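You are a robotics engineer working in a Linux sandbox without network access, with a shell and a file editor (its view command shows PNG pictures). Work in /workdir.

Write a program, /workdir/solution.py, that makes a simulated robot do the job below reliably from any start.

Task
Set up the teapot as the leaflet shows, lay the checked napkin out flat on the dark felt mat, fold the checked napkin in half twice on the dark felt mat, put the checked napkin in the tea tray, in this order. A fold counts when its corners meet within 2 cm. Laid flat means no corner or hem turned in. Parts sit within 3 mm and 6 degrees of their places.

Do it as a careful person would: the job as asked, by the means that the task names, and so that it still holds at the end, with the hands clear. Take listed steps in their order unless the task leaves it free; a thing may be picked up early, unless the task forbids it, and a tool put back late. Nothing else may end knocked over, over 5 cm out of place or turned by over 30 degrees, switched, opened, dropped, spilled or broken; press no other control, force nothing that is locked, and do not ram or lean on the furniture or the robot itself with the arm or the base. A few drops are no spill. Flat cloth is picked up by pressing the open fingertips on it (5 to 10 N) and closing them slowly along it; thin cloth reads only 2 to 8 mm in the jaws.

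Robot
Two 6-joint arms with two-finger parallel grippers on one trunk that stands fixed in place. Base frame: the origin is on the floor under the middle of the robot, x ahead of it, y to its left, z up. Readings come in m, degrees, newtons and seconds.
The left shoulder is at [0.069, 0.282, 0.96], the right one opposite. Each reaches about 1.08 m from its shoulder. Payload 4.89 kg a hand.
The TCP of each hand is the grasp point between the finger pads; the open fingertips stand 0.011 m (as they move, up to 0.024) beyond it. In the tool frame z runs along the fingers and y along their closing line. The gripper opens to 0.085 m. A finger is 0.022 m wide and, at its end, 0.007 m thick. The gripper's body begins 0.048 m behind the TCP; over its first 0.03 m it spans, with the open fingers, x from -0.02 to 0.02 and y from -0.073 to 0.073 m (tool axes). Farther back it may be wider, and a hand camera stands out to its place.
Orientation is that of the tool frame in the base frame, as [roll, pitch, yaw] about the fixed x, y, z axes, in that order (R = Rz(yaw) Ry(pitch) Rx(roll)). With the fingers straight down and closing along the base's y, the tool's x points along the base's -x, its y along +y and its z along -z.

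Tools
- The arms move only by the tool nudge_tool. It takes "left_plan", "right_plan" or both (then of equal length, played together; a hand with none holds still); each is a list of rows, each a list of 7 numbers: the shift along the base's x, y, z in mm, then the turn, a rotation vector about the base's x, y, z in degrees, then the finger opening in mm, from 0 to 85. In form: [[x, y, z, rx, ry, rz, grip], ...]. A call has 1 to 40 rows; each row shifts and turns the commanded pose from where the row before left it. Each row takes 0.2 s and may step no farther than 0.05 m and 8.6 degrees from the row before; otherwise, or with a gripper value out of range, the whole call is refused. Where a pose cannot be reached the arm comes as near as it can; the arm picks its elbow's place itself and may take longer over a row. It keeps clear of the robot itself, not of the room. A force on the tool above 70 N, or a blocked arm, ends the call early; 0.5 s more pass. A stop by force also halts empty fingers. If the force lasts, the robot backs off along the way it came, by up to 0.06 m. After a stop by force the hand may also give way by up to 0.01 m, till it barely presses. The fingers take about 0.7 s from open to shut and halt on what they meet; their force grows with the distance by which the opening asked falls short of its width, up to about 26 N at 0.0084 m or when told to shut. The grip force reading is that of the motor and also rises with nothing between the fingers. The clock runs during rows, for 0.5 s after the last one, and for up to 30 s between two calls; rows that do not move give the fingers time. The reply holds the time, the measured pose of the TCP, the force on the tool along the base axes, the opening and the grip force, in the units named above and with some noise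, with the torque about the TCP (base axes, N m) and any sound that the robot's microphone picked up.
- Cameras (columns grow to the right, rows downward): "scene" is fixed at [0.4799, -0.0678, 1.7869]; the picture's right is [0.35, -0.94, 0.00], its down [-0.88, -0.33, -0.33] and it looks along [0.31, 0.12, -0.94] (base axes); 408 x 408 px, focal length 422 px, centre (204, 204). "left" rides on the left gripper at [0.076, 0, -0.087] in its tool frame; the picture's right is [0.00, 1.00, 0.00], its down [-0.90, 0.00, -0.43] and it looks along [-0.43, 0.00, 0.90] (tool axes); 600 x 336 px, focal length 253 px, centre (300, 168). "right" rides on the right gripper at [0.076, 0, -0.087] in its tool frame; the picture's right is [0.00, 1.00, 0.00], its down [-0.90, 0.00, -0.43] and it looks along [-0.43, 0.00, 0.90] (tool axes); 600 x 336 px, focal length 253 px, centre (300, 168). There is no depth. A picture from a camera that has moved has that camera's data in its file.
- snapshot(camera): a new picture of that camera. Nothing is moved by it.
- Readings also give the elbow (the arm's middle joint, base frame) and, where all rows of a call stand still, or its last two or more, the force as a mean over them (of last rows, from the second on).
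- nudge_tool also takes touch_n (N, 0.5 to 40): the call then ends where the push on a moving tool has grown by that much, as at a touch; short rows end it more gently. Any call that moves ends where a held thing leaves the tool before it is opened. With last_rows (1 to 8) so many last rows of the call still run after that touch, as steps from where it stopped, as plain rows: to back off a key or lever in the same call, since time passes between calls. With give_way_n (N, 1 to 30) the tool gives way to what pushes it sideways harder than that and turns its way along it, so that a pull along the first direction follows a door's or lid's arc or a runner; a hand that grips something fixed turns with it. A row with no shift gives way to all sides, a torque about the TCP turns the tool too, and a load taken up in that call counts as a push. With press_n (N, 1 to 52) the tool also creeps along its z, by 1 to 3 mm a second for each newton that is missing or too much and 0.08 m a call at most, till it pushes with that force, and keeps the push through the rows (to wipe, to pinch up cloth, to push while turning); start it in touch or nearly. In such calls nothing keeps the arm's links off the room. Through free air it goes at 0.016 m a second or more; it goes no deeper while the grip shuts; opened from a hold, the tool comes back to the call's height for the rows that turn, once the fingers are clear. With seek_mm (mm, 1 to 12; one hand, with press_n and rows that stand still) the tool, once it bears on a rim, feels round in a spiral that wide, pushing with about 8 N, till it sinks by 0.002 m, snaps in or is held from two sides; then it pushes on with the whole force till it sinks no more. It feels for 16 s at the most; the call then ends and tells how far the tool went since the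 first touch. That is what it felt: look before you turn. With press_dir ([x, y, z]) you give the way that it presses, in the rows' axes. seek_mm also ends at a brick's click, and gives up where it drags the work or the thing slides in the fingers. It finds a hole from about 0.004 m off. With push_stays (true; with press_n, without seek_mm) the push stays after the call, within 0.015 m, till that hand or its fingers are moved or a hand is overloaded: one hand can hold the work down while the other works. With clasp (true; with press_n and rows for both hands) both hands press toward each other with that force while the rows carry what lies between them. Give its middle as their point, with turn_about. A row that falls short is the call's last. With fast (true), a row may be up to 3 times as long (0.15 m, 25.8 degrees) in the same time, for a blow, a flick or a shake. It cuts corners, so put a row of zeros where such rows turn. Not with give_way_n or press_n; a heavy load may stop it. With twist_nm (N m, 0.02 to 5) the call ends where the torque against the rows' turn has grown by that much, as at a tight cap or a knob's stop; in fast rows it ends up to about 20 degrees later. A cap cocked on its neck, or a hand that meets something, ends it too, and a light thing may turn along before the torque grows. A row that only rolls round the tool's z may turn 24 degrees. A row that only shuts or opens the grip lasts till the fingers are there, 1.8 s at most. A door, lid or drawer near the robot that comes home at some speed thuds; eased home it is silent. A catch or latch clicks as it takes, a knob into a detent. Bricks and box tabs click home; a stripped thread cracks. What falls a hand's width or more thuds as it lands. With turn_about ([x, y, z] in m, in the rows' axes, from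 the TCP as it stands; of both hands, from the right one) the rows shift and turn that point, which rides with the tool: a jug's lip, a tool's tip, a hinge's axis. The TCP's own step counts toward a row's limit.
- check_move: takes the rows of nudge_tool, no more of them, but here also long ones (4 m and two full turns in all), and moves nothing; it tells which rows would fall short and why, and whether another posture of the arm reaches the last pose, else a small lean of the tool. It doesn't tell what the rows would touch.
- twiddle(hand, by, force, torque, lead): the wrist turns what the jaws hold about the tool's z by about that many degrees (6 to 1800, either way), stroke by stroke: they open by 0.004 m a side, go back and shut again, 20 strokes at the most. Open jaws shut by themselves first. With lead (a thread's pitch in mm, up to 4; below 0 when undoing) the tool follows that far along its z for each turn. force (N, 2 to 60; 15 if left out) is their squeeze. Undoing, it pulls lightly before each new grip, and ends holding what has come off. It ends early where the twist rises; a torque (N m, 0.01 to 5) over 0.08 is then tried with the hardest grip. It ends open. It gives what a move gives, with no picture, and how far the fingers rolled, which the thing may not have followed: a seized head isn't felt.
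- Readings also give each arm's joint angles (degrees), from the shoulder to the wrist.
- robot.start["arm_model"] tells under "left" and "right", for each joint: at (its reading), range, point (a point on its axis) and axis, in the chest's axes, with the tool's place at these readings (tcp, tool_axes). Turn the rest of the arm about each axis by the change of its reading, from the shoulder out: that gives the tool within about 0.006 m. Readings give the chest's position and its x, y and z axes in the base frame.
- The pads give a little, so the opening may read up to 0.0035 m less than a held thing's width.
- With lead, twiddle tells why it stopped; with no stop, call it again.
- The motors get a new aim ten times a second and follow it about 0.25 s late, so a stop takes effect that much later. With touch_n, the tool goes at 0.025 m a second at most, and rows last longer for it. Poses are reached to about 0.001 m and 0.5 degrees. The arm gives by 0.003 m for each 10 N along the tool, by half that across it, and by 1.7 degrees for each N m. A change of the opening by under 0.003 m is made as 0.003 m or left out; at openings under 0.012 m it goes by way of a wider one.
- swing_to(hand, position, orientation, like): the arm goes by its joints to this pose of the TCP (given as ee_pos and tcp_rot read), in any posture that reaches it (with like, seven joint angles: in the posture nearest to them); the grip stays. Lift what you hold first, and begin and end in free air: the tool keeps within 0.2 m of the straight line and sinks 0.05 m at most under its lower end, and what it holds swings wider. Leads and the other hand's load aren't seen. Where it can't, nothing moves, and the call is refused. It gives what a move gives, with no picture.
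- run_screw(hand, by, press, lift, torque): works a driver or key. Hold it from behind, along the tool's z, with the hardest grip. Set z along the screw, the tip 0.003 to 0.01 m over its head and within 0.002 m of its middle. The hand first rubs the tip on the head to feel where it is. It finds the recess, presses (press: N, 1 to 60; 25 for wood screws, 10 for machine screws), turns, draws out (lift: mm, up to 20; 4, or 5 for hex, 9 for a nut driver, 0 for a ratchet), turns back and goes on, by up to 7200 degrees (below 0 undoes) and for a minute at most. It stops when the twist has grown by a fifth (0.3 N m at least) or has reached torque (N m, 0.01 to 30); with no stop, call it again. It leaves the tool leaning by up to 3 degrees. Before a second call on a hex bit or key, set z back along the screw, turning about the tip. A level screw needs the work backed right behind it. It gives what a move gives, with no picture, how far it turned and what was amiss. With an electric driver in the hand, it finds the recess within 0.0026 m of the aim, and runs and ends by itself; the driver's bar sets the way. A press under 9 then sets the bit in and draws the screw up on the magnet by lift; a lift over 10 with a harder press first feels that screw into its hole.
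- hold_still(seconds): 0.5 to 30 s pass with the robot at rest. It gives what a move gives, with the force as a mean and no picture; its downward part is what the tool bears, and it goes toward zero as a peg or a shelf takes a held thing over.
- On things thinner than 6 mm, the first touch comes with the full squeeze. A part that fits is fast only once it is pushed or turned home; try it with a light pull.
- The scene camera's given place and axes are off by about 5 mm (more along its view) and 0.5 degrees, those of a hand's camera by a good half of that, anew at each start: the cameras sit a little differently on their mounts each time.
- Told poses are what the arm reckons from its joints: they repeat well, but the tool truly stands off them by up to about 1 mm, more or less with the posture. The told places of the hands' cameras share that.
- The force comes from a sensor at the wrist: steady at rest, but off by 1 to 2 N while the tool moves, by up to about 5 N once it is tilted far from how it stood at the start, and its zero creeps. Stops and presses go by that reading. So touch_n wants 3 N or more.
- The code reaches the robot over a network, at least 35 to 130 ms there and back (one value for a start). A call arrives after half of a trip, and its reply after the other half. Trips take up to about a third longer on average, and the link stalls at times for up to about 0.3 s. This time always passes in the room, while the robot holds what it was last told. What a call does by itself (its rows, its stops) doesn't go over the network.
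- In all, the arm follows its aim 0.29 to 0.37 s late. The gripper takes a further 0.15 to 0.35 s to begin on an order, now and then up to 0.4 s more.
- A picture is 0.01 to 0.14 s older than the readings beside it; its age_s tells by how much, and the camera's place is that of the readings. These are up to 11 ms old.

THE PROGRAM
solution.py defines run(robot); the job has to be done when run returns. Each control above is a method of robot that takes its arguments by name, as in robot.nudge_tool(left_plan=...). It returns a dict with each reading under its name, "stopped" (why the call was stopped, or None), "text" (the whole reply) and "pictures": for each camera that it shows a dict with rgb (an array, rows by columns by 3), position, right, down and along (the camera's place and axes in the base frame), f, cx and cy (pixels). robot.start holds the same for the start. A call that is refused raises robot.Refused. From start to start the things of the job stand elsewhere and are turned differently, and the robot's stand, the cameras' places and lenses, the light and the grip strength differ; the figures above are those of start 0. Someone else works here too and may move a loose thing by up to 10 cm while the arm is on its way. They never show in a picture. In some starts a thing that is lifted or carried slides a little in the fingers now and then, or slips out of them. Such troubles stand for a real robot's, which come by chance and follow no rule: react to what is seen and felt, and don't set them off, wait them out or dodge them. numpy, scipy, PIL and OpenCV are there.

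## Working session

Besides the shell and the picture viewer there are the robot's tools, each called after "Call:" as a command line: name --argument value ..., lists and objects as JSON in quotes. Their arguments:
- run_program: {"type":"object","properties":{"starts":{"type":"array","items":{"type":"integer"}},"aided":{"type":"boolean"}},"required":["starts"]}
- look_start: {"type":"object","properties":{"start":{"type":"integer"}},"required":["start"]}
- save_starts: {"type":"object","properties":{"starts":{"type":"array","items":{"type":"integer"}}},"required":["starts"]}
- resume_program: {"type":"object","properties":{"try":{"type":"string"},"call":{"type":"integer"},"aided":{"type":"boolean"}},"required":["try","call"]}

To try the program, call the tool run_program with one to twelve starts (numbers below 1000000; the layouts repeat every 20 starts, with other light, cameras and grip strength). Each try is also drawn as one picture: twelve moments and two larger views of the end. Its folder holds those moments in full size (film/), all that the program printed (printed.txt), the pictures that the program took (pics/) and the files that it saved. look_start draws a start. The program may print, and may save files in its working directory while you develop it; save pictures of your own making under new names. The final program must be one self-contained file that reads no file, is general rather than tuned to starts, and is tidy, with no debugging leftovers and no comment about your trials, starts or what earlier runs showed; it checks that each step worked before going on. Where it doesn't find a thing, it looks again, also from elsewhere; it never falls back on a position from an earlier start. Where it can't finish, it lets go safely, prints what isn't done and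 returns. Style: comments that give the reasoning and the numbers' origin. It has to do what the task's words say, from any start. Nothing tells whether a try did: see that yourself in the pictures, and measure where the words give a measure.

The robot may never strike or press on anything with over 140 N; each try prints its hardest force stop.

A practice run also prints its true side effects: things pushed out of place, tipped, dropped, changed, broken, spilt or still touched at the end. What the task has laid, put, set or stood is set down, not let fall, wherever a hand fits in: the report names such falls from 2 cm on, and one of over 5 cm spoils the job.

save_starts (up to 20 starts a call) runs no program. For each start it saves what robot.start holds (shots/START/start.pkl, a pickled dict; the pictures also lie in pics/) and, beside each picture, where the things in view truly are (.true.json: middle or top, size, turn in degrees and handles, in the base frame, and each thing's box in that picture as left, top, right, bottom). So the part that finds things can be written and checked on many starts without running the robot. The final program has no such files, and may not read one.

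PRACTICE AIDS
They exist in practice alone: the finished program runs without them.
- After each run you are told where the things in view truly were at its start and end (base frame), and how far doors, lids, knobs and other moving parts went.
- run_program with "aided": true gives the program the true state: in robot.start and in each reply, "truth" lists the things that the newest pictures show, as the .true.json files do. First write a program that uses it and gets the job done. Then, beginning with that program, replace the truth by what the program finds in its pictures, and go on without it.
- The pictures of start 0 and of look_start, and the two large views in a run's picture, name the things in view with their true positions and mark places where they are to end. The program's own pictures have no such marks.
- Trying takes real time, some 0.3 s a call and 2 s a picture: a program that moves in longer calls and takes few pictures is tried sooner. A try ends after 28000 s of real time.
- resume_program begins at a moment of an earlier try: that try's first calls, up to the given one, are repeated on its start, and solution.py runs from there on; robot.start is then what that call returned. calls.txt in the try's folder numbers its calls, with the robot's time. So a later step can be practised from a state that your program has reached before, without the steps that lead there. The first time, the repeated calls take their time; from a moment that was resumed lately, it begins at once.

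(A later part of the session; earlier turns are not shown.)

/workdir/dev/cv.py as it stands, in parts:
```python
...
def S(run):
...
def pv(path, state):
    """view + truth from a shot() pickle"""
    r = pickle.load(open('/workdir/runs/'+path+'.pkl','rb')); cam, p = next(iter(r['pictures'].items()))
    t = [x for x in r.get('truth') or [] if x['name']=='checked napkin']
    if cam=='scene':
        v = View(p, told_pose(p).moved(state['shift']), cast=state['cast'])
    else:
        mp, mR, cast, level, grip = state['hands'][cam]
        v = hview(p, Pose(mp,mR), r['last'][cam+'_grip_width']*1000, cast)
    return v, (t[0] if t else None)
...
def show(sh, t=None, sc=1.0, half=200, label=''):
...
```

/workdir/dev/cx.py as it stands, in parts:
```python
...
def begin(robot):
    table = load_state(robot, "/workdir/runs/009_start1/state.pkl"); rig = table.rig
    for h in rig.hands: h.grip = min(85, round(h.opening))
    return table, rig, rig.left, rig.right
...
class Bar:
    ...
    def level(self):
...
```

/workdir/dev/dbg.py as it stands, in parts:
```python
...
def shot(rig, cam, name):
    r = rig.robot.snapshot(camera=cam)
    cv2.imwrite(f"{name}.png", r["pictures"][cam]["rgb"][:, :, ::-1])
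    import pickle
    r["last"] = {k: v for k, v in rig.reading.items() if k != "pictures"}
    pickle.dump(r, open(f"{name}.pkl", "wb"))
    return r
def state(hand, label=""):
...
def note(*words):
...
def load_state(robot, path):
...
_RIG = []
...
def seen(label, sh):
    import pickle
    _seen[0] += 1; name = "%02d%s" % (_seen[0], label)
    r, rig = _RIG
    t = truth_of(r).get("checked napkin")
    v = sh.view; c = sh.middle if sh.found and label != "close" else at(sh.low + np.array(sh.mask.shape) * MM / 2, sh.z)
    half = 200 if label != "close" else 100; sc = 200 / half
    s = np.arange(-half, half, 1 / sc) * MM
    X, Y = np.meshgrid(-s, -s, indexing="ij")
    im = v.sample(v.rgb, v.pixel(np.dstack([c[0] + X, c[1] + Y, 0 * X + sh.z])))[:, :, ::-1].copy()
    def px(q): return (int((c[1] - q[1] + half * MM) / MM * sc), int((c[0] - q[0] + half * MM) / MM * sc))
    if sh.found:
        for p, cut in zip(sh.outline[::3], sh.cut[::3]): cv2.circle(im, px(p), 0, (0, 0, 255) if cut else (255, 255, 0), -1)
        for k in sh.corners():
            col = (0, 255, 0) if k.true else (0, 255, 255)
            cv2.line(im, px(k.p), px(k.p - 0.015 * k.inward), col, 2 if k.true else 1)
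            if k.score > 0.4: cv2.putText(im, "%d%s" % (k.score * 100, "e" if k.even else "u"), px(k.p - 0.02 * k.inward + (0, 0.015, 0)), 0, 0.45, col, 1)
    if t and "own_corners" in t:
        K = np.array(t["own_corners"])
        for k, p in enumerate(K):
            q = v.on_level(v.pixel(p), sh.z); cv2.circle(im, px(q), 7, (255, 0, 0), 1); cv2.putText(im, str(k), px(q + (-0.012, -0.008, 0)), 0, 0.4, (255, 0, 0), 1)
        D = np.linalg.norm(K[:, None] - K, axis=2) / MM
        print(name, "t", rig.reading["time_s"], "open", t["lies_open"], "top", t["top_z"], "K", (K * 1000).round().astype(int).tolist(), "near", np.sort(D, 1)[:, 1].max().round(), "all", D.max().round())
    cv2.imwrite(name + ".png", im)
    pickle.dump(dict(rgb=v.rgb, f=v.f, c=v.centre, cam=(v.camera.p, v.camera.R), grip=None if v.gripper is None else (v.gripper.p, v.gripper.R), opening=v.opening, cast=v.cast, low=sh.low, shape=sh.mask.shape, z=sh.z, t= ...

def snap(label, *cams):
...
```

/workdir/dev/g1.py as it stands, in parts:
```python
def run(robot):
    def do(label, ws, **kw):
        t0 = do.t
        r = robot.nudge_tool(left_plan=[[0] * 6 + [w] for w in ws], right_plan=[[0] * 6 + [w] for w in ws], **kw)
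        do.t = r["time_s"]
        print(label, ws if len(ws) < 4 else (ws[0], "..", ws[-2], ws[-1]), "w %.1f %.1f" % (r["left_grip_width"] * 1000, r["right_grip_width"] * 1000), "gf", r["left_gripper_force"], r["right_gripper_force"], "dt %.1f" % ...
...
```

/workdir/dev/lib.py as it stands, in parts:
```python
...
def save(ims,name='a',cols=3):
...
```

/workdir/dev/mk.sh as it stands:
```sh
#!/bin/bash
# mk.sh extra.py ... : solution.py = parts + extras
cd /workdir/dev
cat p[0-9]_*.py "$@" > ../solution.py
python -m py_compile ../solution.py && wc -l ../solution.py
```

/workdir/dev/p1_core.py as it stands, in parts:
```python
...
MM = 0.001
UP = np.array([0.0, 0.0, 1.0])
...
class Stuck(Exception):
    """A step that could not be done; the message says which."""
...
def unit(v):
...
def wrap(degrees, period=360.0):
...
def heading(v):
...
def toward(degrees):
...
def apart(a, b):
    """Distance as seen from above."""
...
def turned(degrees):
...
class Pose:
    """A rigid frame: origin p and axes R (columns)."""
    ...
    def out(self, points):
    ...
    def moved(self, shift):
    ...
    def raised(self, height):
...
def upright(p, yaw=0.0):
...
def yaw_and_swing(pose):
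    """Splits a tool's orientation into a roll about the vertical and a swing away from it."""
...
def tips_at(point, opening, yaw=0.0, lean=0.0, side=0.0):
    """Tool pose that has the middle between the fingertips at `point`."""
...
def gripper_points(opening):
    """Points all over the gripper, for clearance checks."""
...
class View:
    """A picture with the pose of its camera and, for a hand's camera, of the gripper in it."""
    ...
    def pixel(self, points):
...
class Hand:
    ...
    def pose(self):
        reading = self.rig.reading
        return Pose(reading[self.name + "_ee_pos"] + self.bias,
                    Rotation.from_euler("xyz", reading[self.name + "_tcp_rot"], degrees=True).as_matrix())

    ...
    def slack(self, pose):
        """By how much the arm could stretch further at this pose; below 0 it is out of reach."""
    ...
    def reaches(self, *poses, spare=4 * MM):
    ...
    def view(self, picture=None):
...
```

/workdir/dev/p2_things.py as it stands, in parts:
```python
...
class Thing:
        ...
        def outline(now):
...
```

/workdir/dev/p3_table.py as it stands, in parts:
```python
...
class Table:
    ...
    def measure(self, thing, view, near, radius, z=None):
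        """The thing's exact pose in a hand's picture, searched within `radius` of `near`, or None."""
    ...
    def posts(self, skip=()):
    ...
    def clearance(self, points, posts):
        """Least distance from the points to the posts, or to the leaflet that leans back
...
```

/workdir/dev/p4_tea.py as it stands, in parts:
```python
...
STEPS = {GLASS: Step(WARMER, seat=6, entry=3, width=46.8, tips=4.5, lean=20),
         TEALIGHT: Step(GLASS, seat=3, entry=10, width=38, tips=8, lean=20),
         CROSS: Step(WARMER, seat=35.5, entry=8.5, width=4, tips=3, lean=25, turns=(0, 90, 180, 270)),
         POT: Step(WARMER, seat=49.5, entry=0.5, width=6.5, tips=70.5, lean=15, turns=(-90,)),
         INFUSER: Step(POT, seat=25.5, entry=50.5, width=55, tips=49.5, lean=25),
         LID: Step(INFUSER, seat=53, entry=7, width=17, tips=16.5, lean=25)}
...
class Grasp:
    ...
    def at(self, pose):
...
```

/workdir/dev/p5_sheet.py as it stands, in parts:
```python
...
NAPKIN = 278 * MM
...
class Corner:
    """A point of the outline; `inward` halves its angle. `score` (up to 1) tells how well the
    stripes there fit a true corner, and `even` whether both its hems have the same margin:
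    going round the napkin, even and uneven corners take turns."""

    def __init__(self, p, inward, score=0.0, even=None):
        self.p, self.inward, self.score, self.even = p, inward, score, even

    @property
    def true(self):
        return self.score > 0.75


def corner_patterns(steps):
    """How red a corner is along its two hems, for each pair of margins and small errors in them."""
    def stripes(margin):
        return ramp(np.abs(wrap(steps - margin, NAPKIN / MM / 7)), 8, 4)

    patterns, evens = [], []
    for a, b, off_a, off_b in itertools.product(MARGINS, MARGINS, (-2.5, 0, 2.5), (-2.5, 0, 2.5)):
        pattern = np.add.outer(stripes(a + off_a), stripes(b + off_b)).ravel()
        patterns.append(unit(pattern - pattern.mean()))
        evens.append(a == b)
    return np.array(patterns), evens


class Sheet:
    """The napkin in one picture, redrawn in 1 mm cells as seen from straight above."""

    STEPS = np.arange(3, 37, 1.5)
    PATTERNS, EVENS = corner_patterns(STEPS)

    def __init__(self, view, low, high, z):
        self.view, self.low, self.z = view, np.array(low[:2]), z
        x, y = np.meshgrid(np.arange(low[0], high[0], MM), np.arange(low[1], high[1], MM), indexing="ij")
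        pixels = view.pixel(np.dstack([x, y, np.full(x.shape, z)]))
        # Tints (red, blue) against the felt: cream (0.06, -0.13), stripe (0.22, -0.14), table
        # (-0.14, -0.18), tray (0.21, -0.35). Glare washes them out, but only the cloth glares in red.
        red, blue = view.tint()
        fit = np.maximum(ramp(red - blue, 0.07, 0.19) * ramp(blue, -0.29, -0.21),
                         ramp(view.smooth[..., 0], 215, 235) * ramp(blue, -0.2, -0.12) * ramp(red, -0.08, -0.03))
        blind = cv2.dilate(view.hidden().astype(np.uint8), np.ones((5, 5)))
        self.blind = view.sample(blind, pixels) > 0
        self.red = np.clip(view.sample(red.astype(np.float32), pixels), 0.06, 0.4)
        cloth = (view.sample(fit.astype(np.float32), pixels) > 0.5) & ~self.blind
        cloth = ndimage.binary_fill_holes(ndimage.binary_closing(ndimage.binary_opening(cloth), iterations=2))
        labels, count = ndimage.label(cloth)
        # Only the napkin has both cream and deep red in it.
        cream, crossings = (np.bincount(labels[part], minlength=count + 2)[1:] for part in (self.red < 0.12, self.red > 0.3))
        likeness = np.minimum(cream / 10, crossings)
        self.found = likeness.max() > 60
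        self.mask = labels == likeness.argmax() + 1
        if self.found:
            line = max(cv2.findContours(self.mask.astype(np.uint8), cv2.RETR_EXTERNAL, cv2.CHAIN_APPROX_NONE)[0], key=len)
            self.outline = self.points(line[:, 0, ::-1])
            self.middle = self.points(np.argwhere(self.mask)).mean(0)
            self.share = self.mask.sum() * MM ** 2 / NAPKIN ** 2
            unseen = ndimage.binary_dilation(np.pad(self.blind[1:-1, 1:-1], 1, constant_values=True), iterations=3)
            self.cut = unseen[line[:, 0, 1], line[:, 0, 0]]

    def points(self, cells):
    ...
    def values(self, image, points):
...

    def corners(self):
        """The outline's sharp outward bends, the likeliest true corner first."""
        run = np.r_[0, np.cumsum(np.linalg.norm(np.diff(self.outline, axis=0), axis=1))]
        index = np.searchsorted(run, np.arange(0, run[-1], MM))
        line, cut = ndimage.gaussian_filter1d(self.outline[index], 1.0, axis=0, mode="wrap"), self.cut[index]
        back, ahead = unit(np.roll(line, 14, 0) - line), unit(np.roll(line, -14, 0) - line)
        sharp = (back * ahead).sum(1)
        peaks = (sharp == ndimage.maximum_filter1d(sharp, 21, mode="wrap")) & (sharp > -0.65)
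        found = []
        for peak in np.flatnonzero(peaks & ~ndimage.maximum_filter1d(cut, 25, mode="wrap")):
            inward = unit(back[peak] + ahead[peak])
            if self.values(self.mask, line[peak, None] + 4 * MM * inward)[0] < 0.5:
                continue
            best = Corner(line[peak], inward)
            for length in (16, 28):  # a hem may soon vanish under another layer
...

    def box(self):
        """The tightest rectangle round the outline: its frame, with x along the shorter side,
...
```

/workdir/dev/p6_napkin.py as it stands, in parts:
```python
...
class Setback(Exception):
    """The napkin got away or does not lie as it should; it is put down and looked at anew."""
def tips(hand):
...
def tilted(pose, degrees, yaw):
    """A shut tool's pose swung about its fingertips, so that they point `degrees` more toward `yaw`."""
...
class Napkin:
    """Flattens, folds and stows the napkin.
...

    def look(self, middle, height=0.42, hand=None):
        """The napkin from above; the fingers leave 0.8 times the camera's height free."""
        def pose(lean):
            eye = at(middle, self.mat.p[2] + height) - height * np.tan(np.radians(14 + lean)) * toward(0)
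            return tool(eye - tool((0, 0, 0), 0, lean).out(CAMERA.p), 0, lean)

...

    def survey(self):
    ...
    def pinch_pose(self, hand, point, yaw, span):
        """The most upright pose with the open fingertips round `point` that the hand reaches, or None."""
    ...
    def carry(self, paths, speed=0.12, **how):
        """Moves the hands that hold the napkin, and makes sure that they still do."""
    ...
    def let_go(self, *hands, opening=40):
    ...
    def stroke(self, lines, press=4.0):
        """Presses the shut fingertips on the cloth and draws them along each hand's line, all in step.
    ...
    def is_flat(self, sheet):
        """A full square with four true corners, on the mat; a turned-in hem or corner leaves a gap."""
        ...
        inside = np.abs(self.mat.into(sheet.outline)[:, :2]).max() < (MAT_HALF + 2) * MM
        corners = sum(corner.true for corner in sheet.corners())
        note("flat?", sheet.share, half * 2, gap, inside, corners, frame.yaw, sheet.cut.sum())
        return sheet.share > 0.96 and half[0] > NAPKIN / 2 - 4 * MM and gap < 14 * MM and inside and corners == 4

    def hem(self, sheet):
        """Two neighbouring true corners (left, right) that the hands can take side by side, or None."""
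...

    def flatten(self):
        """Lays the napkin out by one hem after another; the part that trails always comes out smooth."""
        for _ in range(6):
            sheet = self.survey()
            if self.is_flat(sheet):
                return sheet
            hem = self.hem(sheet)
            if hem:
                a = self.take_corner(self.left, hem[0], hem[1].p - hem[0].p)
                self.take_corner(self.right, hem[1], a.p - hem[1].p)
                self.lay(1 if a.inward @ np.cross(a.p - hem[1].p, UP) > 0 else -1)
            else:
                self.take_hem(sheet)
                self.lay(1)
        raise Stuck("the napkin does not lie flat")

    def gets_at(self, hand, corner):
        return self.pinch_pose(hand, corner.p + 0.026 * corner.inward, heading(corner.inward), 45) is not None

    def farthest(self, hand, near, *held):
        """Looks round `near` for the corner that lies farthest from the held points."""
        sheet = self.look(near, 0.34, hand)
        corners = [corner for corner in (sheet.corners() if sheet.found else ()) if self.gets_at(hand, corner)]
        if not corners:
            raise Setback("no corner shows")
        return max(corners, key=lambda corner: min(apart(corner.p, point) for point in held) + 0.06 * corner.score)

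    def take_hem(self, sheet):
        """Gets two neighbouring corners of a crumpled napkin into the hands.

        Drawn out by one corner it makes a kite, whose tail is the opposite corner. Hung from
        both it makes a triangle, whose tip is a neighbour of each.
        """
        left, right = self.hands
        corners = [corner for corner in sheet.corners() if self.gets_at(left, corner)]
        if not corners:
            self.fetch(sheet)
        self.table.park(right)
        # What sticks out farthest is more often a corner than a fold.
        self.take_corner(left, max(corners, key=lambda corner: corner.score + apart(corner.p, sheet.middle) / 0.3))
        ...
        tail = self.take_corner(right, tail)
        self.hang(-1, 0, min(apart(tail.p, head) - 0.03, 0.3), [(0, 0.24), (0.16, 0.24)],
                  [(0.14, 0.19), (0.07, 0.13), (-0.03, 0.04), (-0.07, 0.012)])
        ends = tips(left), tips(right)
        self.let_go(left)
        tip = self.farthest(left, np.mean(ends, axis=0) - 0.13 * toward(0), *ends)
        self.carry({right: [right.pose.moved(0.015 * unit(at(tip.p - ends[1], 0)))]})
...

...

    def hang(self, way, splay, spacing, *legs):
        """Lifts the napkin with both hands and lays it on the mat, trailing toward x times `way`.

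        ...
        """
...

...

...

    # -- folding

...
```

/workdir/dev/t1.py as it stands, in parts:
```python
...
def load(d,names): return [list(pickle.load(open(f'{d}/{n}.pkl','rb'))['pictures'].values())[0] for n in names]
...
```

View /workdir/v/a.png

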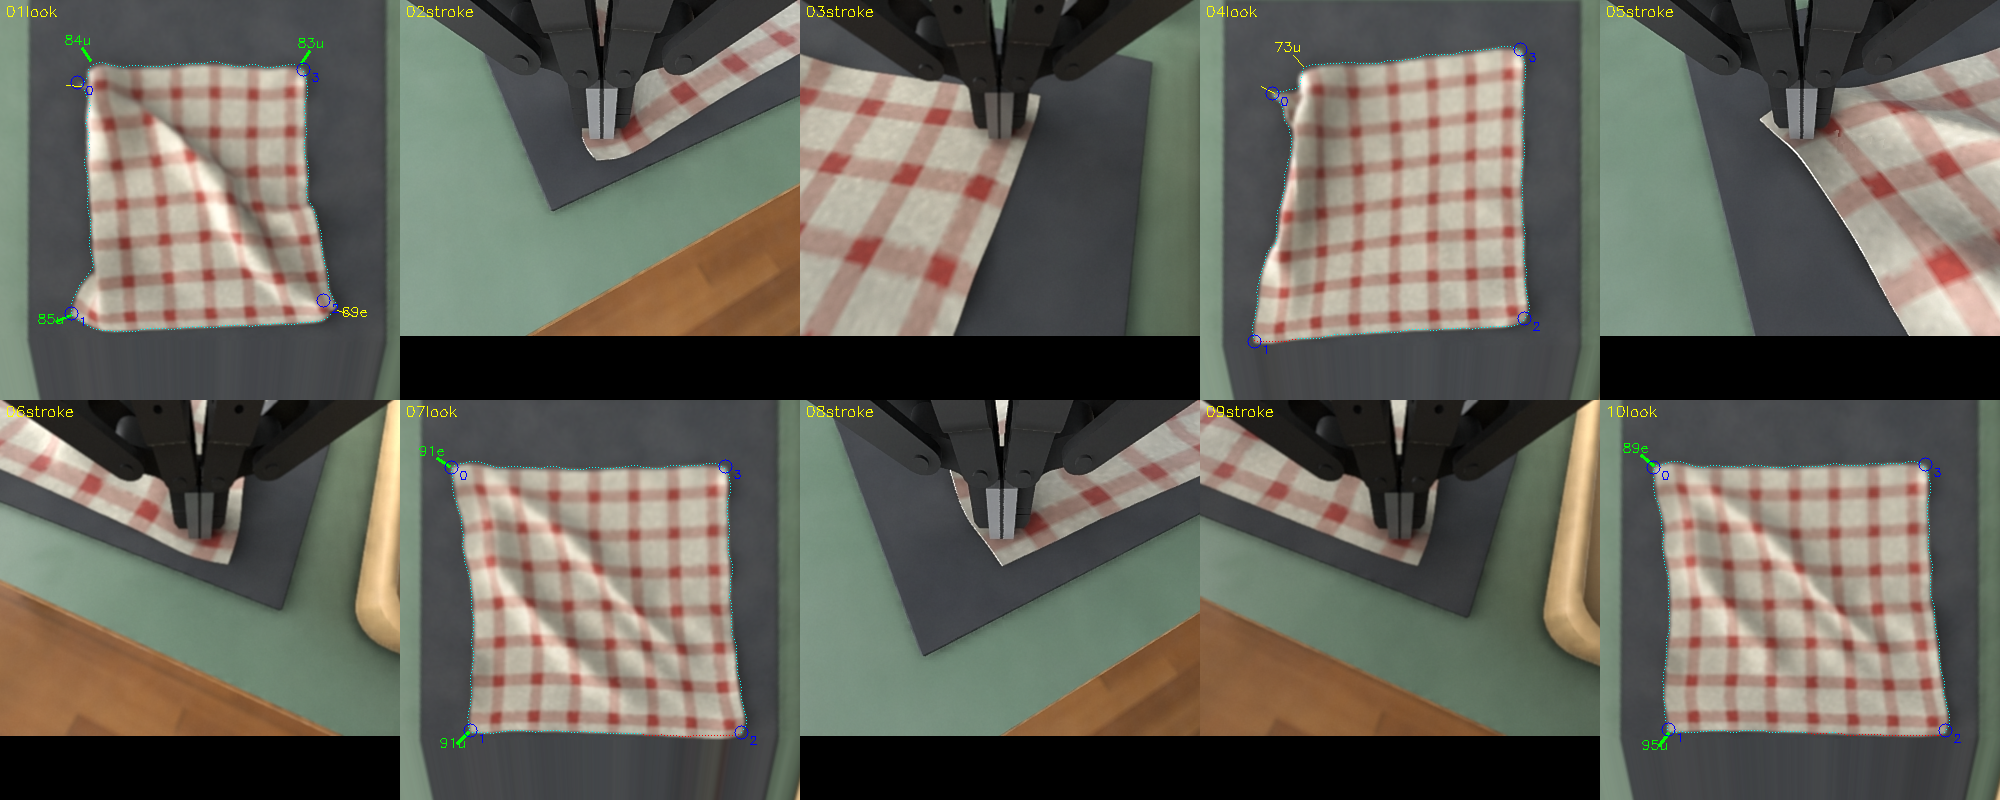

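```bash
cd /workdir/dev; python - <<'E'
s=open('p5_sheet.py').read()
a=s.index('    def corners(self):'); b=s.index('    def box(self):')
new='''    def corner(self, index):
        """The outline at this index, taken for a corner."""
        def stretch(way, start, end):
            return self.outline.take(index + way * np.arange(start, end), axis=0, mode="wrap")

        point = self.outline[index]
        near = np.argwhere(self.mask & (np.linalg.norm(self.grid - point[:2], axis=2) < 35 * MM))
        best = Corner(point, unit(self.points(near).mean(0) - point))
        for length in (16, 28):  # a hem may soon vanish under another layer
            sides = [stretch(way, 4, length) for way in (-1, 1)]
            hems = [unit(side[-4:].mean(0) - side[:4].mean(0)) for side in sides]
            if abs(hems[0] @ hems[1]) > 0.45:
                continue
            back_to_tip = np.linalg.lstsq(np.c_[hems[0], -hems[1]], sides[1].mean(0) - sides[0].mean(0), rcond=None)[0]
            tip = sides[0].mean(0) + back_to_tip[0] * hems[0]
            patch = tip + MM * (self.STEPS[:, None, None] * hems[0] + self.STEPS[None, :, None] * hems[1])
            red = (self.values(self.red, patch) * self.values(self.mask, patch)).ravel()
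            score = (self.PATTERNS @ unit(red - red.mean())).max() - 20 * max(apart(tip, point) - 3 * MM, 0)
            if score > max(best.score, 0.5):
                best = Corner(tip, unit(hems[0] + hems[1]), score)
        return best

    def corners(self):
        """The outline's sharp outward bends, the likeliest true corner first."""
        back, ahead = (unit(np.roll(self.outline, way, 0) - self.outline) for way in (14, -14))
        sharp = (back * ahead).sum(1)
        peaks = (sharp == ndimage.maximum_filter1d(sharp, 21, mode="wrap")) & (sharp > -0.65)
        peaks &= self.values(self.mask, self.outline + 4 * MM * unit(back + ahead)) > 0.5
        peaks &= ~ndimage.maximum_filter1d(self.cut, 25, mode="wrap")
        return sorted(map(self.corner, np.flatnonzero(peaks)), key=lambda corner: -corner.score)

    def extreme(self, measure):
        """The corner at which `measure`, one value for each point of the outline, is greatest."""
        blunt = self.corner(int(measure.argmax()))
        return max([blunt, *(corner for corner in self.corners() if apart(corner.p, blunt.p) < 15 * MM)],
                   key=lambda corner: corner.score)

    def square(self):
        """The four corners of a napkin that lies more or less open: near left, near right, far left, far right."""
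        yaw = wrap(self.box()[0].yaw, 90)
        return [self.extreme(self.outline @ toward(yaw + turn)) for turn in (135, -135, 45, -45)]

'''
s=s[:a]+new+s[b:]
s=s.replace('''    stripes there fit a true corner, and `even` whether both its hems have the same margin:
    going round the napkin, even and uneven corners take turns."""

    def __init__(self, p, inward, score=0.0, even=None):
        self.p, self.inward, self.score, self.even = p, inward, score, even
''','''    stripes there fit a true corner."""

    def __init__(self, p, inward, score=0.0):
        self.p, self.inward, self.score = p, inward, score
''')
s=s.replace("    patterns, evens = [], []\n","    patterns = []\n").replace("        evens.append(a == b)\n    return np.array(patterns), evens","    return np.array(patterns)").replace("PATTERNS, EVENS =","PATTERNS =")
s=s.replace('''        pixels = view.pixel(np.dstack([x, y, np.full(x.shape, z)]))
''','''        self.grid = np.dstack([x, y])
        pixels = view.pixel(np.dstack([x, y, np.full(x.shape, z)]))
''')
s=s.replace('''            self.outline = self.points(line[:, 0, ::-1])
''','''            run = np.r_[0, np.cumsum(np.linalg.norm(np.diff(line[:, 0], axis=0), axis=1))]
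            cells = line[np.searchsorted(run, np.arange(run[-1])), 0, ::-1]  # one for each millimetre
            self.outline = ndimage.gaussian_filter1d(self.points(cells), 1.0, axis=0, mode="wrap")
''').replace("self.cut = unseen[line[:, 0, 1], line[:, 0, 0]]","self.cut = unseen[tuple(cells.T)]")
open('p5_sheet.py','w').write(s)
d=open('dbg.py').read().replace('''"%d%s" % (k.score * 100, "e" if k.even else "u")''','''"%d" % (k.score * 100)''')
open('dbg.py','w').write(d)

s=open('p6_napkin.py').read()
a=s.index('    def hem(self, sheet):'); b=s.index('    def gets_at(')
new='''    def flatten(self):
        for _ in range(3):
            sheet = self.survey()
            if sheet.share < 0.6 or _ > 0:
                self.take_hem(sheet)
                self.lay()
                sheet = self.look(self.mat.p)
            for way in (-1, 1) * 3:
                if not sheet.found or sheet.share < 0.55:
                    break
                if self.is_flat(sheet):
                    return sheet
                sheet = self.look(self.smooth(sheet, way))
        raise Stuck("the napkin does not lie flat")

    def smooth(self, sheet, way):
        """Draws the near (-1) or the far (1) corners out to where those of a flat napkin would be.
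        What trails comes out smooth; a hem that is turned under unrolls by half of the way drawn."""
        corners = sheet.square()
        near, far = corners[:2], corners[2:]
        led = far if way > 0 else near
        across = sum(left.p - right.p for left, right in (near, far))
        along = sum(b.p - a.p for a, b in zip(near, far))
        yaw = np.clip((heading(along) + heading(across) - 90) / 2, -6, 6)
        extent = np.ptp(sheet.outline @ toward(yaw))
        lack = max(NAPKIN - min(extent, *(apart(a.p, b.p) for a, b in zip(near, far))), 0)
        hem = np.mean([corner.p for corner in led], axis=0)
        middle = hem + way * (2 * lack + 0.012 - NAPKIN / 2) * toward(yaw) - self.mat.p
        frame = upright(at(self.mat.p + np.clip(middle, (-0.034, -0.025, 0), (0.025, 0.025, 0)), sheet.z), yaw)
        lines = {}
        for hand, corner in zip(self.hands, led):
            start = corner.p + 0.024 * unit(corner.inward + unit(sheet.middle - corner.p))
            goal = frame.out((way * (NAPKIN / 2 - 0.017), hand.side * (NAPKIN / 2 - 0.016), 0))
            lines[hand] = start, goal
        note("smooth", way, yaw, lack, frame.p, [b - a for a, b in lines.values()], [c.score for c in corners])
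        self.stroke(lines)
        return frame.p

'''
s=s[:a]+new+s[b:]
a=s.index('    def farthest('); b=s.index('    def take_hem(')
new='''    def farthest(self, hand, near, *held):
        """Looks round `near` for the corner that lies farthest from the held points."""
        sheet = self.look(near, 0.34, hand)
        if not sheet.found:
            raise Setback("the napkin is not where it was laid")
        return sheet.extreme(np.min([np.linalg.norm((sheet.outline - point)[:, :2], axis=1) for point in held], axis=0))

'''
s=s[:a]+new+s[b:]
s=s.replace('''        self.hang(-1, 0, min(apart(tail.p, head) - 0.03, 0.3), [(0, 0.24), (0.16, 0.24)],
                  [(0.14, 0.19), (0.07, 0.13), (-0.03, 0.04), (-0.07, 0.012)])
''','''        self.hang(0, min(apart(tail.p, head) - 0.02, 0.3), [(-0.05, 0.22, 10), (0.1, 0.24, 25)],
                  [(0.08, 0.19, 25), (0.01, 0.13, 15), (-0.11, 0.04, 0), (-0.15, 0.012, 0)])
''').replace("np.mean(ends, axis=0) - 0.13 * toward(0)","np.mean(ends, axis=0) + 0.13 * toward(0)")
a=s.index('    def hang(self'); b=s.index('    # -- folding')
new='''    def hang(self, splay, spacing, *legs):
        """Lifts the napkin with both hands and takes it through the stops of `legs`: x from the
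        mat's middle, height, and how far the fingers tilt away from the robot at the least.

        splay: by how much the pinched ridges point toward the robot rather than at each other.
        """
        def pose(hand, x, height, least):
            point = at(self.mat.p + (x, hand.side * spacing / 2, 0), self.table.level[hand] + height)
            poses = [tilted(tips_at(point, 0, -hand.side * (90 + splay)), tilt, 0) for tilt in range(least, 70, 5)]
            return next((pose for pose in poses if hand.reaches(pose, pose.raised(0.03))), poses[-1])

        inward = unit(at(tips(self.right) - tips(self.left), 0)) * 0.008
        self.carry({hand: [hand.pose.moved(hand.side * inward + 0.06 * UP)] for hand in self.hands}, speed=0.08)
        for leg in legs:
            self.carry({hand: [pose(hand, *stop) for stop in leg] for hand in self.hands})
            snap("hang", "scene", "right")

    def lay(self):
        """With the fingers nearly level the pinched ridges point down, and the napkin hangs open."""
        self.hang(45, 0.22, [(-0.05, 0.2, 30), (-0.13, 0.31, 65)],
                  [(-0.15, 0.26, 65), (-0.06, 0.18, 60), (0.08, 0.04, 35), (0.12, 0.012, 25)])
        self.let_go(*self.hands, opening=22)

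'''
s=s[:a]+new+s[b:]
s=s.replace("np.tan(np.radians(14 + lean))","np.tan(np.radians(16 + lean))").replace("def look(self, middle, height=0.42,","def look(self, middle, height=0.44,")
s=s.replace('''        corners = sum(corner.true for corner in sheet.corners())
''','''        corners = sum(corner.true for corner in sheet.square())
''')
open('p6_napkin.py','w').write(s)
E
cat > c25.py <<'E'
def run(robot):
    table, rig, L, R = begin(robot)
    n = Napkin(table); _RIG[:] = [None, rig]
    mid = n.mat.p + (-0.03, 0, 0)
    for way in (1, -1, 1):
        sh = n.look(mid); n.is_flat(sh)
        mid = n.smooth(sh, way)
    n.is_flat(n.look(mid))
E
./mk.sh dbg.py cx.py c25.py; tail -2 ../runs/036_start1/calls.txt; cat lib.py
```

```text
1961 ../solution.py
268 470.9 s nudge_tool
269 471.0 s snapshot
import os
_d=os.path.dirname(os.path.abspath(__file__))
import glob
for _f in sorted(glob.glob(_d+'/p[0-9]_*.py')): exec(compile(open(_f).read(),_f,'exec'))
from tl import *
def mount_of(run,cam):
    fs=sorted(glob.glob(f'/workdir/runs/{run}/pics/*_{cam}.png'))[:3]
    return camera_on_tool([ld(f) for f in fs])[0]
def hview(p,mount,opening=85,cast=(0,0)):
    g=told_pose(p)@CAMERA.inverse()
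    return View(p,g@mount,g,opening,cast)
def draw(view,items,sc=3,crop=None,rot=True):
    im=cv2.resize(view.rgb[:,:,::-1],None,fx=sc,fy=sc,interpolation=cv2.INTER_CUBIC)
    allp=[]
    for th,pose in items:
        pts,t=th.edges(pose.into(view.camera.p)); pts=pose.out(pts); pts=pts[view.shows(pts)]
        px=(view.pixel(pts)+.5)*sc-.5; allp.append(px)
        for x,y in px: cv2.circle(im,(int(round(x)),int(round(y))),1,(0,0,255),-1)
    if crop:
        a=np.concatenate(allp); c=(a.min(0)+a.max(0))/2
        im=cv2.getRectSubPix(im,(crop,crop),tuple(map(float,c)))
    return cv2.rotate(im,cv2.ROTATE_180) if rot else im
def save(ims,name='a',cols=3):
    H=max(i.shape[0] for i in ims); W=max(i.shape[1] for i in ims); rows=(len(ims)+cols-1)//cols
    M=np.zeros((rows*H,min(cols,len(ims))*W,3),np.uint8)
    for k,i in enumerate(ims): M[k//cols*H:k//cols*H+i.shape[0],k%cols*W:k%cols*W+i.shape[1]]=i
    cv2.imwrite(f'/workdir/v/{name}.png',M)
```

```bash
cd /workdir/dev; cat > off.py <<'E'
from cv import *
exec(open('/workdir/dev/dbg.py').read())
def seen_view(path):
    d=pickle.load(open('/workdir/runs/'+path+'.pkl','rb'))
    v=View(dict(rgb=d['rgb'],f=d['f'],cx=d['c'][0]+.5,cy=d['c'][1]+.5),Pose(*d['cam']),None if d['grip'] is None else Pose(*d['grip']),d['opening'],d['cast'])
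    return Sheet(v,d['low'],d['low']+np.array(d['shape'])*MM-1e-6,d['z']),d['t']
class Fake:
    """kinematic stand-in: records poses"""
    def __init__(s,start): s.start=start; s.r={k:v for k,v in start.items() if k!='pictures'}; s.r['stopped']=None; s.log=[]
    def hold_still(s,**k): return s.r
    def nudge_tool(s,**k):
        n=len(k.get('left_plan',k.get('right_plan')))
        for i in range(n):
            for h in ('left','right'):
                if h+'_plan' in k:
                    row=k[h+'_plan'][i]
                    assert np.linalg.norm(row[:3])<=50.01 and np.linalg.norm(row[3:6])<=8.61,row
                    s.r[h+'_ee_pos']=np.array(s.r[h+'_ee_pos'])+np.array(row[:3])*MM
                    R=turned(row[3:6])@Rotation.from_euler('xyz',s.r[h+'_tcp_rot'],degrees=True).as_matrix()
                    s.r[h+'_tcp_rot']=Rotation.from_matrix(R).as_euler('xyz',degrees=True)
                    s.r[h+'_grip_width']=max(row[6],2)*MM
            s.log.append([h.pose for h in s.rig.hands]+[[h.opening for h in s.rig.hands]])
        return s.r
def fake(c=-0.03):
    st=S('009_start1'); f=Fake(st['start']); table=load_state(f,'/workdir/runs/009_start1/state.pkl'); f.rig=table.rig
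    for t in table.place: table.place[t]=table.place[t].moved((0,c+0.03,0))
    return f,table
def put(f,hand,pose,grip=0):
    f.r[hand.name+'_ee_pos']=pose.p-hand.bias; f.r[hand.name+'_tcp_rot']=Rotation.from_matrix(pose.R).as_euler('xyz',degrees=True); f.r[hand.name+'_grip_width']=max(grip,2)*MM; hand.grip=grip
def report(f,table,label):
    L,R=table.rig.hands; posts=table.posts()
    sl=np.array([[L.slack(a),R.slack(b)] for a,b,_ in f.log])
    cl=np.array([[table.clearance(p.out(gripper_points(o)),posts) for p,o in zip((a,b),w)] for a,b,w in f.log])
    hh=[np.linalg.norm(a.out(gripper_points(w[0]))[:,None]-b.out(gripper_points(w[1])),axis=2).min() for a,b,w in f.log]
    lo=np.array([[p.out(gripper_points(o)[-81:])[:,2].min()-0.743 for p,o in zip((a,b),w)] for a,b,w in f.log])
    print(label,'slack',sl.min(0),sl.argmin(0),'/',len(sl),'clear',cl.min(0),'hands',round(min(hh),3),'body z',lo.min(0)); f.log.clear()
def snap(*a): pass
def seen(*a): pass
E
sed -i 's/"%d%s"%(k.score\*100,.e. if k.even else .u.)/"%d"%(k.score*100)/; s/.%d%s.%(k.score\*100,.e. if k.even else .u.)/"%d"%(k.score*100)/' cv.py
cat > t9.py <<'E'
from off import *
import lib; lib.snap=snap; lib.seen=seen; lib.note=note
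ims=[]
for p in ['035_start1/15look','035_start1/13look','035_start1/07look','036_start1/04look','036_start1/10look','035_start1/03look']:
    sh,t=seen_view(p); im=show(sh,t,1.3); ims.append(im)
    print(p,[(c.p[:2].round(3).tolist(),round(heading(c.inward)),round(c.score,2)) for c in sh.square()])
save(ims)
for c in (0.07,-0.03,-0.13):
    f,table=fake(c); n=Napkin(table); L,R=n.hands
    put(f,L,tips_at((0.74,0.32,0.76),0,-90,20)); put(f,R,tips_at((0.74,0.03,0.748),0,90))
    n.hang(0,0.3,[(-0.05, 0.22, 10), (0.1, 0.24, 25)],[(0.08, 0.19, 25), (0.01, 0.13, 15), (-0.11, 0.04, 0), (-0.15, 0.012, 0)]); report(f,table,'tri %.2f'%c)
    p=n.pinch_pose(L,np.array((0.85,c,0.745)),180,45); print(yaw_and_swing(p)); put(f,L,p)
    n.lay(); report(f,table,'lay'); print([np.linalg.norm(yaw_and_swing(h.pose)[1]) for h in n.hands])
E
python t9.py
```

```text
035_start1/15look [([0.743, 0.396], -42, np.float64(0.54)), ([0.648, 0.113], 6, np.float64(0.58)), ([0.773, 0.397], -142, 0.0), ([0.764, 0.027], 118, np.float64(0.66))]
035_start1/13look [([0.683, 0.107], -67, np.float64(0.83)), ([0.68, -0.156], 47, np.float64(0.68)), ([0.936, 0.084], -144, np.float64(0.84)), ([0.934, -0.124], 146, np.float64(0.83))]
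035_start1/07look [([0.89, 0.124], -107, np.float64(0.61)), ([0.707, -0.016], -1, np.float64(0.96)), ([0.909, 0.105], -166, np.float64(0.63)), ([0.898, -0.18], 121, np.float64(0.56))]
036_start1/04look [([0.662, 0.119], -47, np.float64(0.96)), ([0.681, -0.156], 49, np.float64(0.89)), ([0.91, 0.096], -112, 0.0), ([0.957, -0.15], 140, np.float64(0.89))]
036_start1/10look [([0.663, 0.101], -35, np.float64(0.95)), ([0.662, -0.179], 46, np.float64(0.92)), ([0.931, 0.116], -130, np.float64(0.9)), ([0.934, -0.156], 141, np.float64(0.87))]
035_start1/03look [([0.746, 0.397], -69, 0.0), ([0.74, 0.016], 77, np.float64(0.87)), ([0.77, 0.387], -137, np.float64(0.67)), ([0.805, 0.073], 153, 0.0)]
tri 0.07 slack [0.1023 0.0579] [19 19] / 36 clear [0.1    0.0327] hands 0.216 body z [0.0829 0.0825]
(np.float64(-163.89516141507033), array([ 0.,  0., -0.]))
lay slack [0.0593 0.0555] [ 3 37] / 47 clear [0.1    0.0405] hands 0.079 body z [0.0582 0.0578]
[np.float64(24.999999999999932), np.float64(25.000000000000036)]
tri -0.03 slack [0.0719 0.0923] [22 22] / 39 clear [0.1    0.0327] hands 0.216 body z [0.0829 0.0825]
(np.float64(-169.66671520694644), array([0., 0., 0.]))
lay slack [0.0133 0.0945] [ 3 38] / 47 clear [0.1    0.0405] hands 0.078 body z [0.0582 0.0578]
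[np.float64(24.999999999999932), np.float64(25.000000000000007)]
tri -0.13 slack [0.0313 0.0991] [25  3] / 42 clear [0.1    0.0327] hands 0.216 body z [0.0829 0.0825]
(np.float64(-174.84573341979967), array([  1.3476, -14.9393,  -0.    ]))
lay slack [0.0109 0.1229] [ 3 37] / 47 clear [0.1    0.0405] hands 0.058 body z [0.0582 0.0578]
[np.float64(24.999999999999932), np.float64(25.00000000000009)]
```

View /workdir/v/a.png

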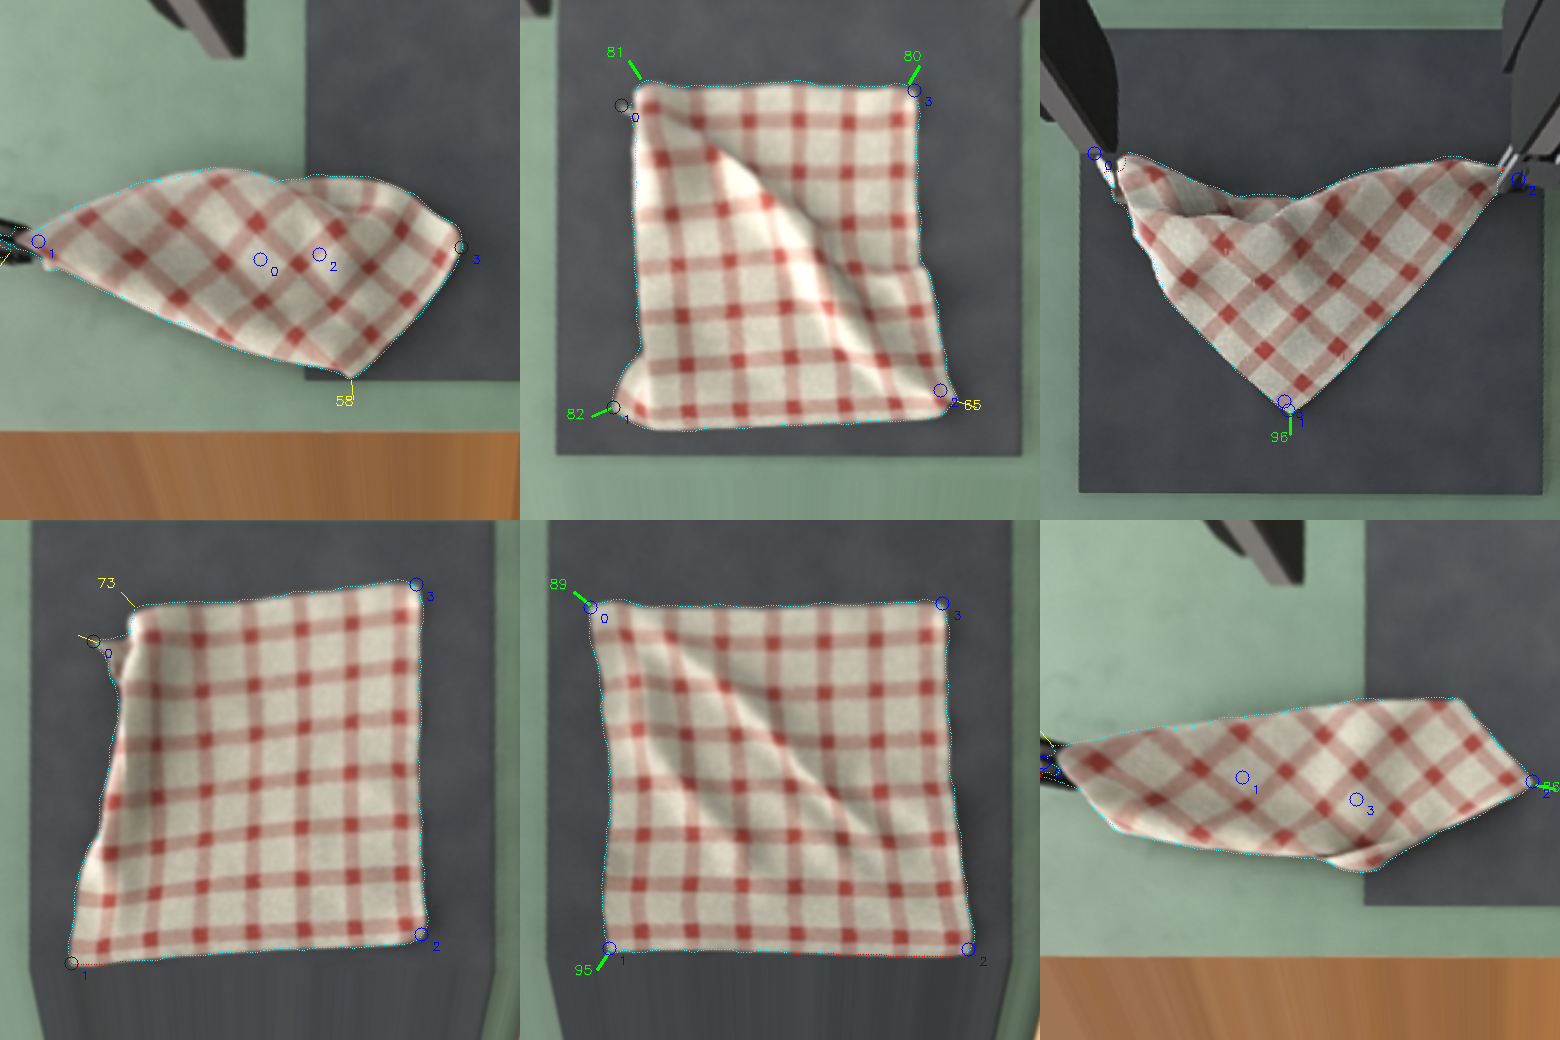

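Call:
resume_program --try "036_start1" --call 269 --aided true

```text
start 1: the program ran to its end; ended at 527 s after 34 calls; force stops 0; side effects: none; picture: runs/037_start1/film.png
truly, at the start (base frame, m): tealight glass middle [0.716, -0.19, 0.749], turned 104.0 degrees; tealight middle [0.701, -0.1, 0.751], turned 128.0 degrees; warmer cross middle [0.724, 0.044, 0.75], turned -48.0 degrees; teapot middle [0.907, 0.044, 0.781], turned 112.0 degrees; tea infuser middle [0.791, -0.19, 0.773], turned -86.0 degrees; teapot lid middle [0.853, -0.113, 0.759], turned 176.0 degrees; checked napkin middle [0.797, 0.299, 0.758], its own corners [[0.742, 0.395, 0.757], [0.775, 0.283, 0.741], [0.828, 0.185, 0.741], [0.843, 0.395, 0.741]], 33% lying open; dark felt mat top [0.828, -0.03, 0.743], turned 180.0 degrees; tea tray top [0.843, -0.36, 0.746], turned 180.0 degrees; tea tray middle [0.843, -0.36, 0.752], turned -90.0 degrees
truly, at the end (base frame, m): tealight glass middle [0.97, -0.36, 0.758], turned 74.0 degrees; tealight middle [0.97, -0.36, 0.764], turned 105.0 degrees; warmer cross middle [0.97, -0.361, 0.789], turned -90.0 degrees; teapot middle [0.97, -0.358, 0.834], turned -90.0 degrees; tea infuser middle [0.971, -0.359, 0.852], turned -100.0 degrees; teapot lid middle [0.972, -0.359, 0.891], turned 159.0 degrees; checked napkin middle [0.824, -0.029, 0.744], its own corners [[0.95, 0.122, 0.744], [0.676, 0.095, 0.745], [0.698, -0.18, 0.744], [0.971, -0.154, 0.744]], 100% lying open; dark felt mat top [0.828, -0.03, 0.743], turned 180.0 degrees; tea tray top [0.843, -0.36, 0.746], turned 180.0 degrees
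01look t 474.4 open 0.93 top 0.755 K [[929, 115, 744], [667, 100, 745], [666, -176, 744], [932, -156, 744]] near 267.0 all 392.0
flat? 0.953 [0.2769 0.297 ] 0.022 True 4 0.0 0
smooth 1 2.018 0.01 [ 0.8261 -0.0248  0.7435] [array([ 0.0272,  0.0048, -0.    ]), array([ 0.0356, -0.0015, -0.    ])] [np.float64(0.9618336152588509), np.float64(0.8914228298098322), np.float64(0.8926274250186352), np.float64(0.8684095996235133)]
stroke None [array([-2.1, -0.2,  4.5]), array([-2. , -0.5,  4.8])]
02stroke t 483.5 open 0.99 K [[955, 118, 744], [681, 98, 745], [693, -177, 744], [968, -156, 744]] tips [[943, 103, 744], [951, -144, 745]] w [0.0, 0.0]
04look t 493.1 open 0.99 top 0.75 K [[953, 117, 744], [680, 98, 745], [693, -177, 744], [967, -156, 744]] near 275.0 all 392.0
flat? 1.0 [0.2837 0.2922] 0.013 True 4 2.416 0
smooth -1 3.543 0.001 [ 0.8101 -0.0328  0.7435] [array([-0.0163, -0.0018, -0.    ]), array([-0.0105, -0.0002, -0.    ])] [np.float64(0.9481227286513579), np.float64(0.8940727866849857), np.float64(0.8641308218282775), np.float64(0.8420134452147492)]
stroke None [array([1.6, 1.1, 2.9]), array([ 2.7, -0.3,  3.4])]
05stroke t 501.3 open 1.0 K [[941, 120, 744], [665, 97, 745], [683, -177, 743], [958, -155, 744]] tips [[681, 83, 744], [697, -163, 745]] w [0.0, 0.0]
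07look t 509.4 open 0.99 top 0.749 K [[941, 120, 744], [666, 97, 745], [684, -177, 744], [958, -155, 744]] near 276.0 all 393.0
flat? 1.01 [0.2851 0.2904] 0.01 True 4 3.453 0
smooth 1 4.409 0 [ 0.8252 -0.0268  0.7435] [array([ 0.0103,  0.0025, -0.    ]), array([ 0.014 ,  0.0004, -0.    ])] [np.float64(0.9512117004021451), np.float64(0.9046556168463912), np.float64(0.8929027743517504), np.float64(0.8448000468825876)]
stroke None [array([-1.9, -0.7,  3.5]), array([-1.7,  0.2,  4.4])]
08stroke t 518.1 open 1.0 K [[951, 122, 744], [676, 95, 745], [698, -180, 744], [973, -154, 744]] tips [[937, 106, 744], [956, -140, 745]] w [0.0, 0.0]
10look t 526.7 open 1.0 top 0.75 K [[950, 122, 744], [676, 95, 745], [698, -180, 744], [971, -154, 744]] near 275.0 all 393.0
flat? 1.013 [0.2847 0.29  ] 0.009 True 4 4.399 0
```

```bash
cd /workdir/runs/037_start1; python ../../dev/mont.py /workdir/v/a.png 1 5 $(ls [0-9][0-9]*.png | head -30)
```

```text
(no output)
```

View /workdir/v/a.png

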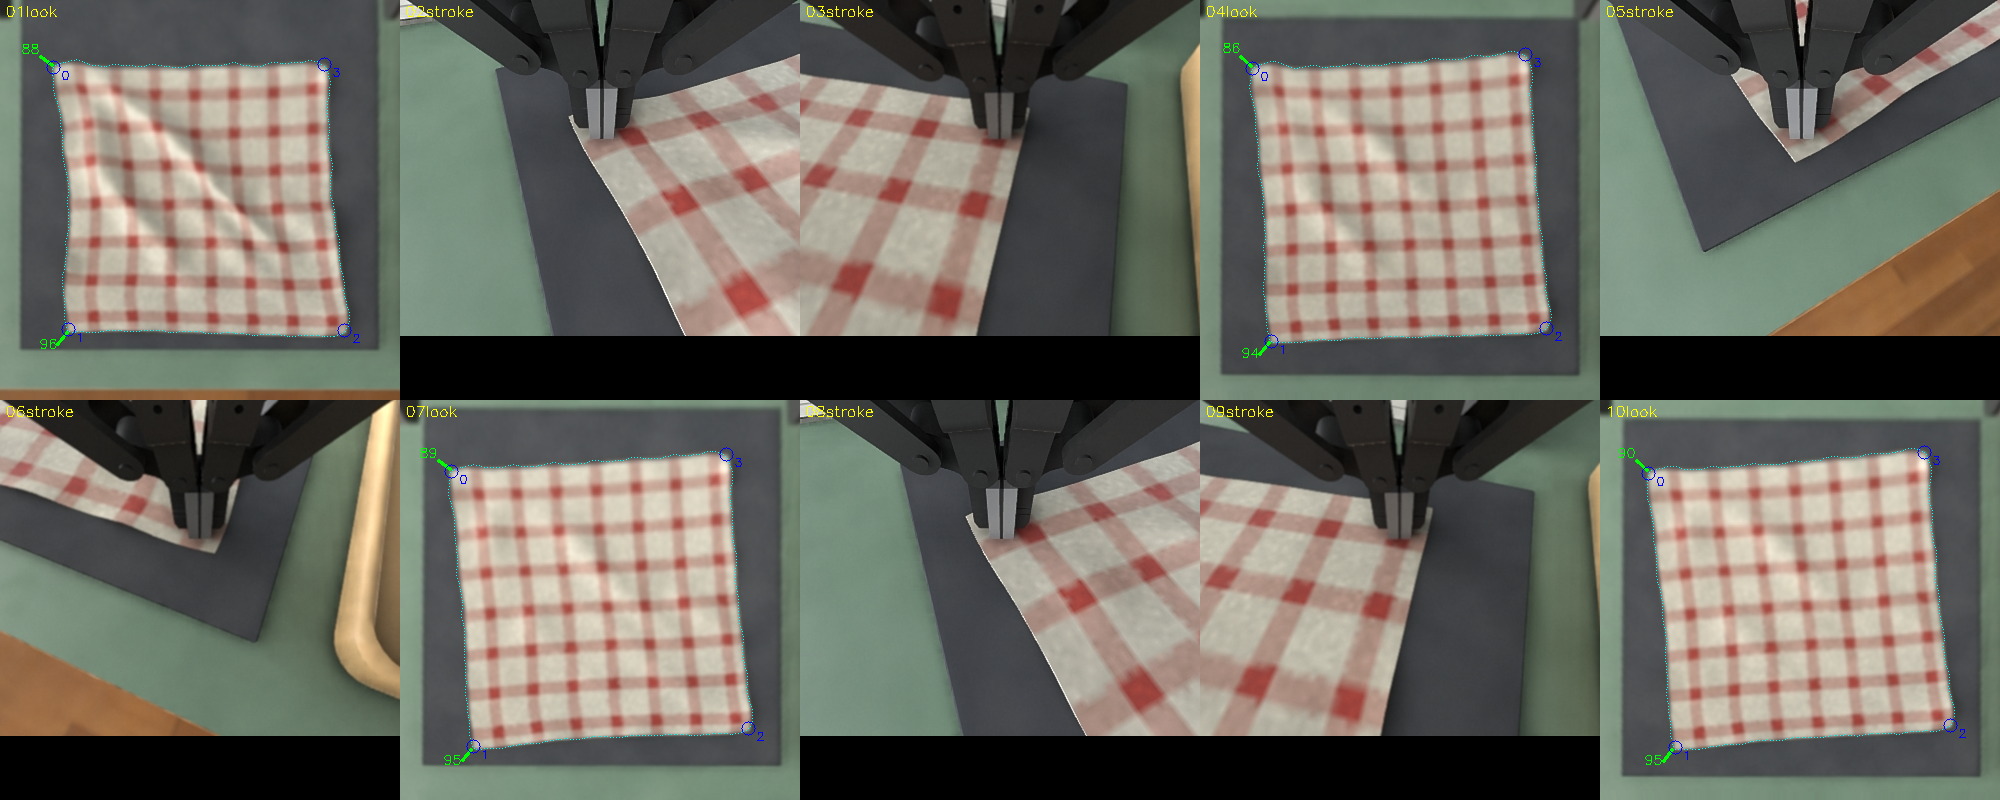

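```bash
cd /workdir/dev; cat > t9.py <<'E'
from off import *
sh,t=seen_view('037_start1/10look'); self=sh
back, ahead = (unit(np.roll(self.outline, way, 0) - self.outline) for way in (14, -14))
sharp = (back * ahead).sum(1)
peaks = (sharp == ndimage.maximum_filter1d(sharp, 21, mode="wrap")) & (sharp > -0.65)
for i in np.flatnonzero(peaks): print(i,self.outline[i],sharp[i],self.values(self.mask, (self.outline + 4 * MM * unit(back + ahead))[i:i+1]), self.cut[i])
print([c.p for c in sh.corners()],[c.p for c in sh.square()], t['own_corners'])
E
python t9.py; tail -2 ../runs/037_start1/calls.txt
```

```text
851 [0.9514 0.1209 0.7435] -0.4496777338259754 [1.] False
1143 [0.6745 0.0952 0.7435] -0.3435402342790434 [1.] False
[array([0.6738, 0.0978, 0.7435]), array([0.9529, 0.123 , 0.7435])] [array([0.6738, 0.0978, 0.7435]), array([ 0.6962, -0.1838,  0.7435]), array([0.9529, 0.123 , 0.7435]), array([ 0.9738, -0.1561,  0.7435])] [[0.95, 0.122, 0.744], [0.676, 0.095, 0.745], [0.698, -0.18, 0.744], [0.971, -0.154, 0.744]]
302 526.7 s nudge_tool
303 526.8 s snapshot
```

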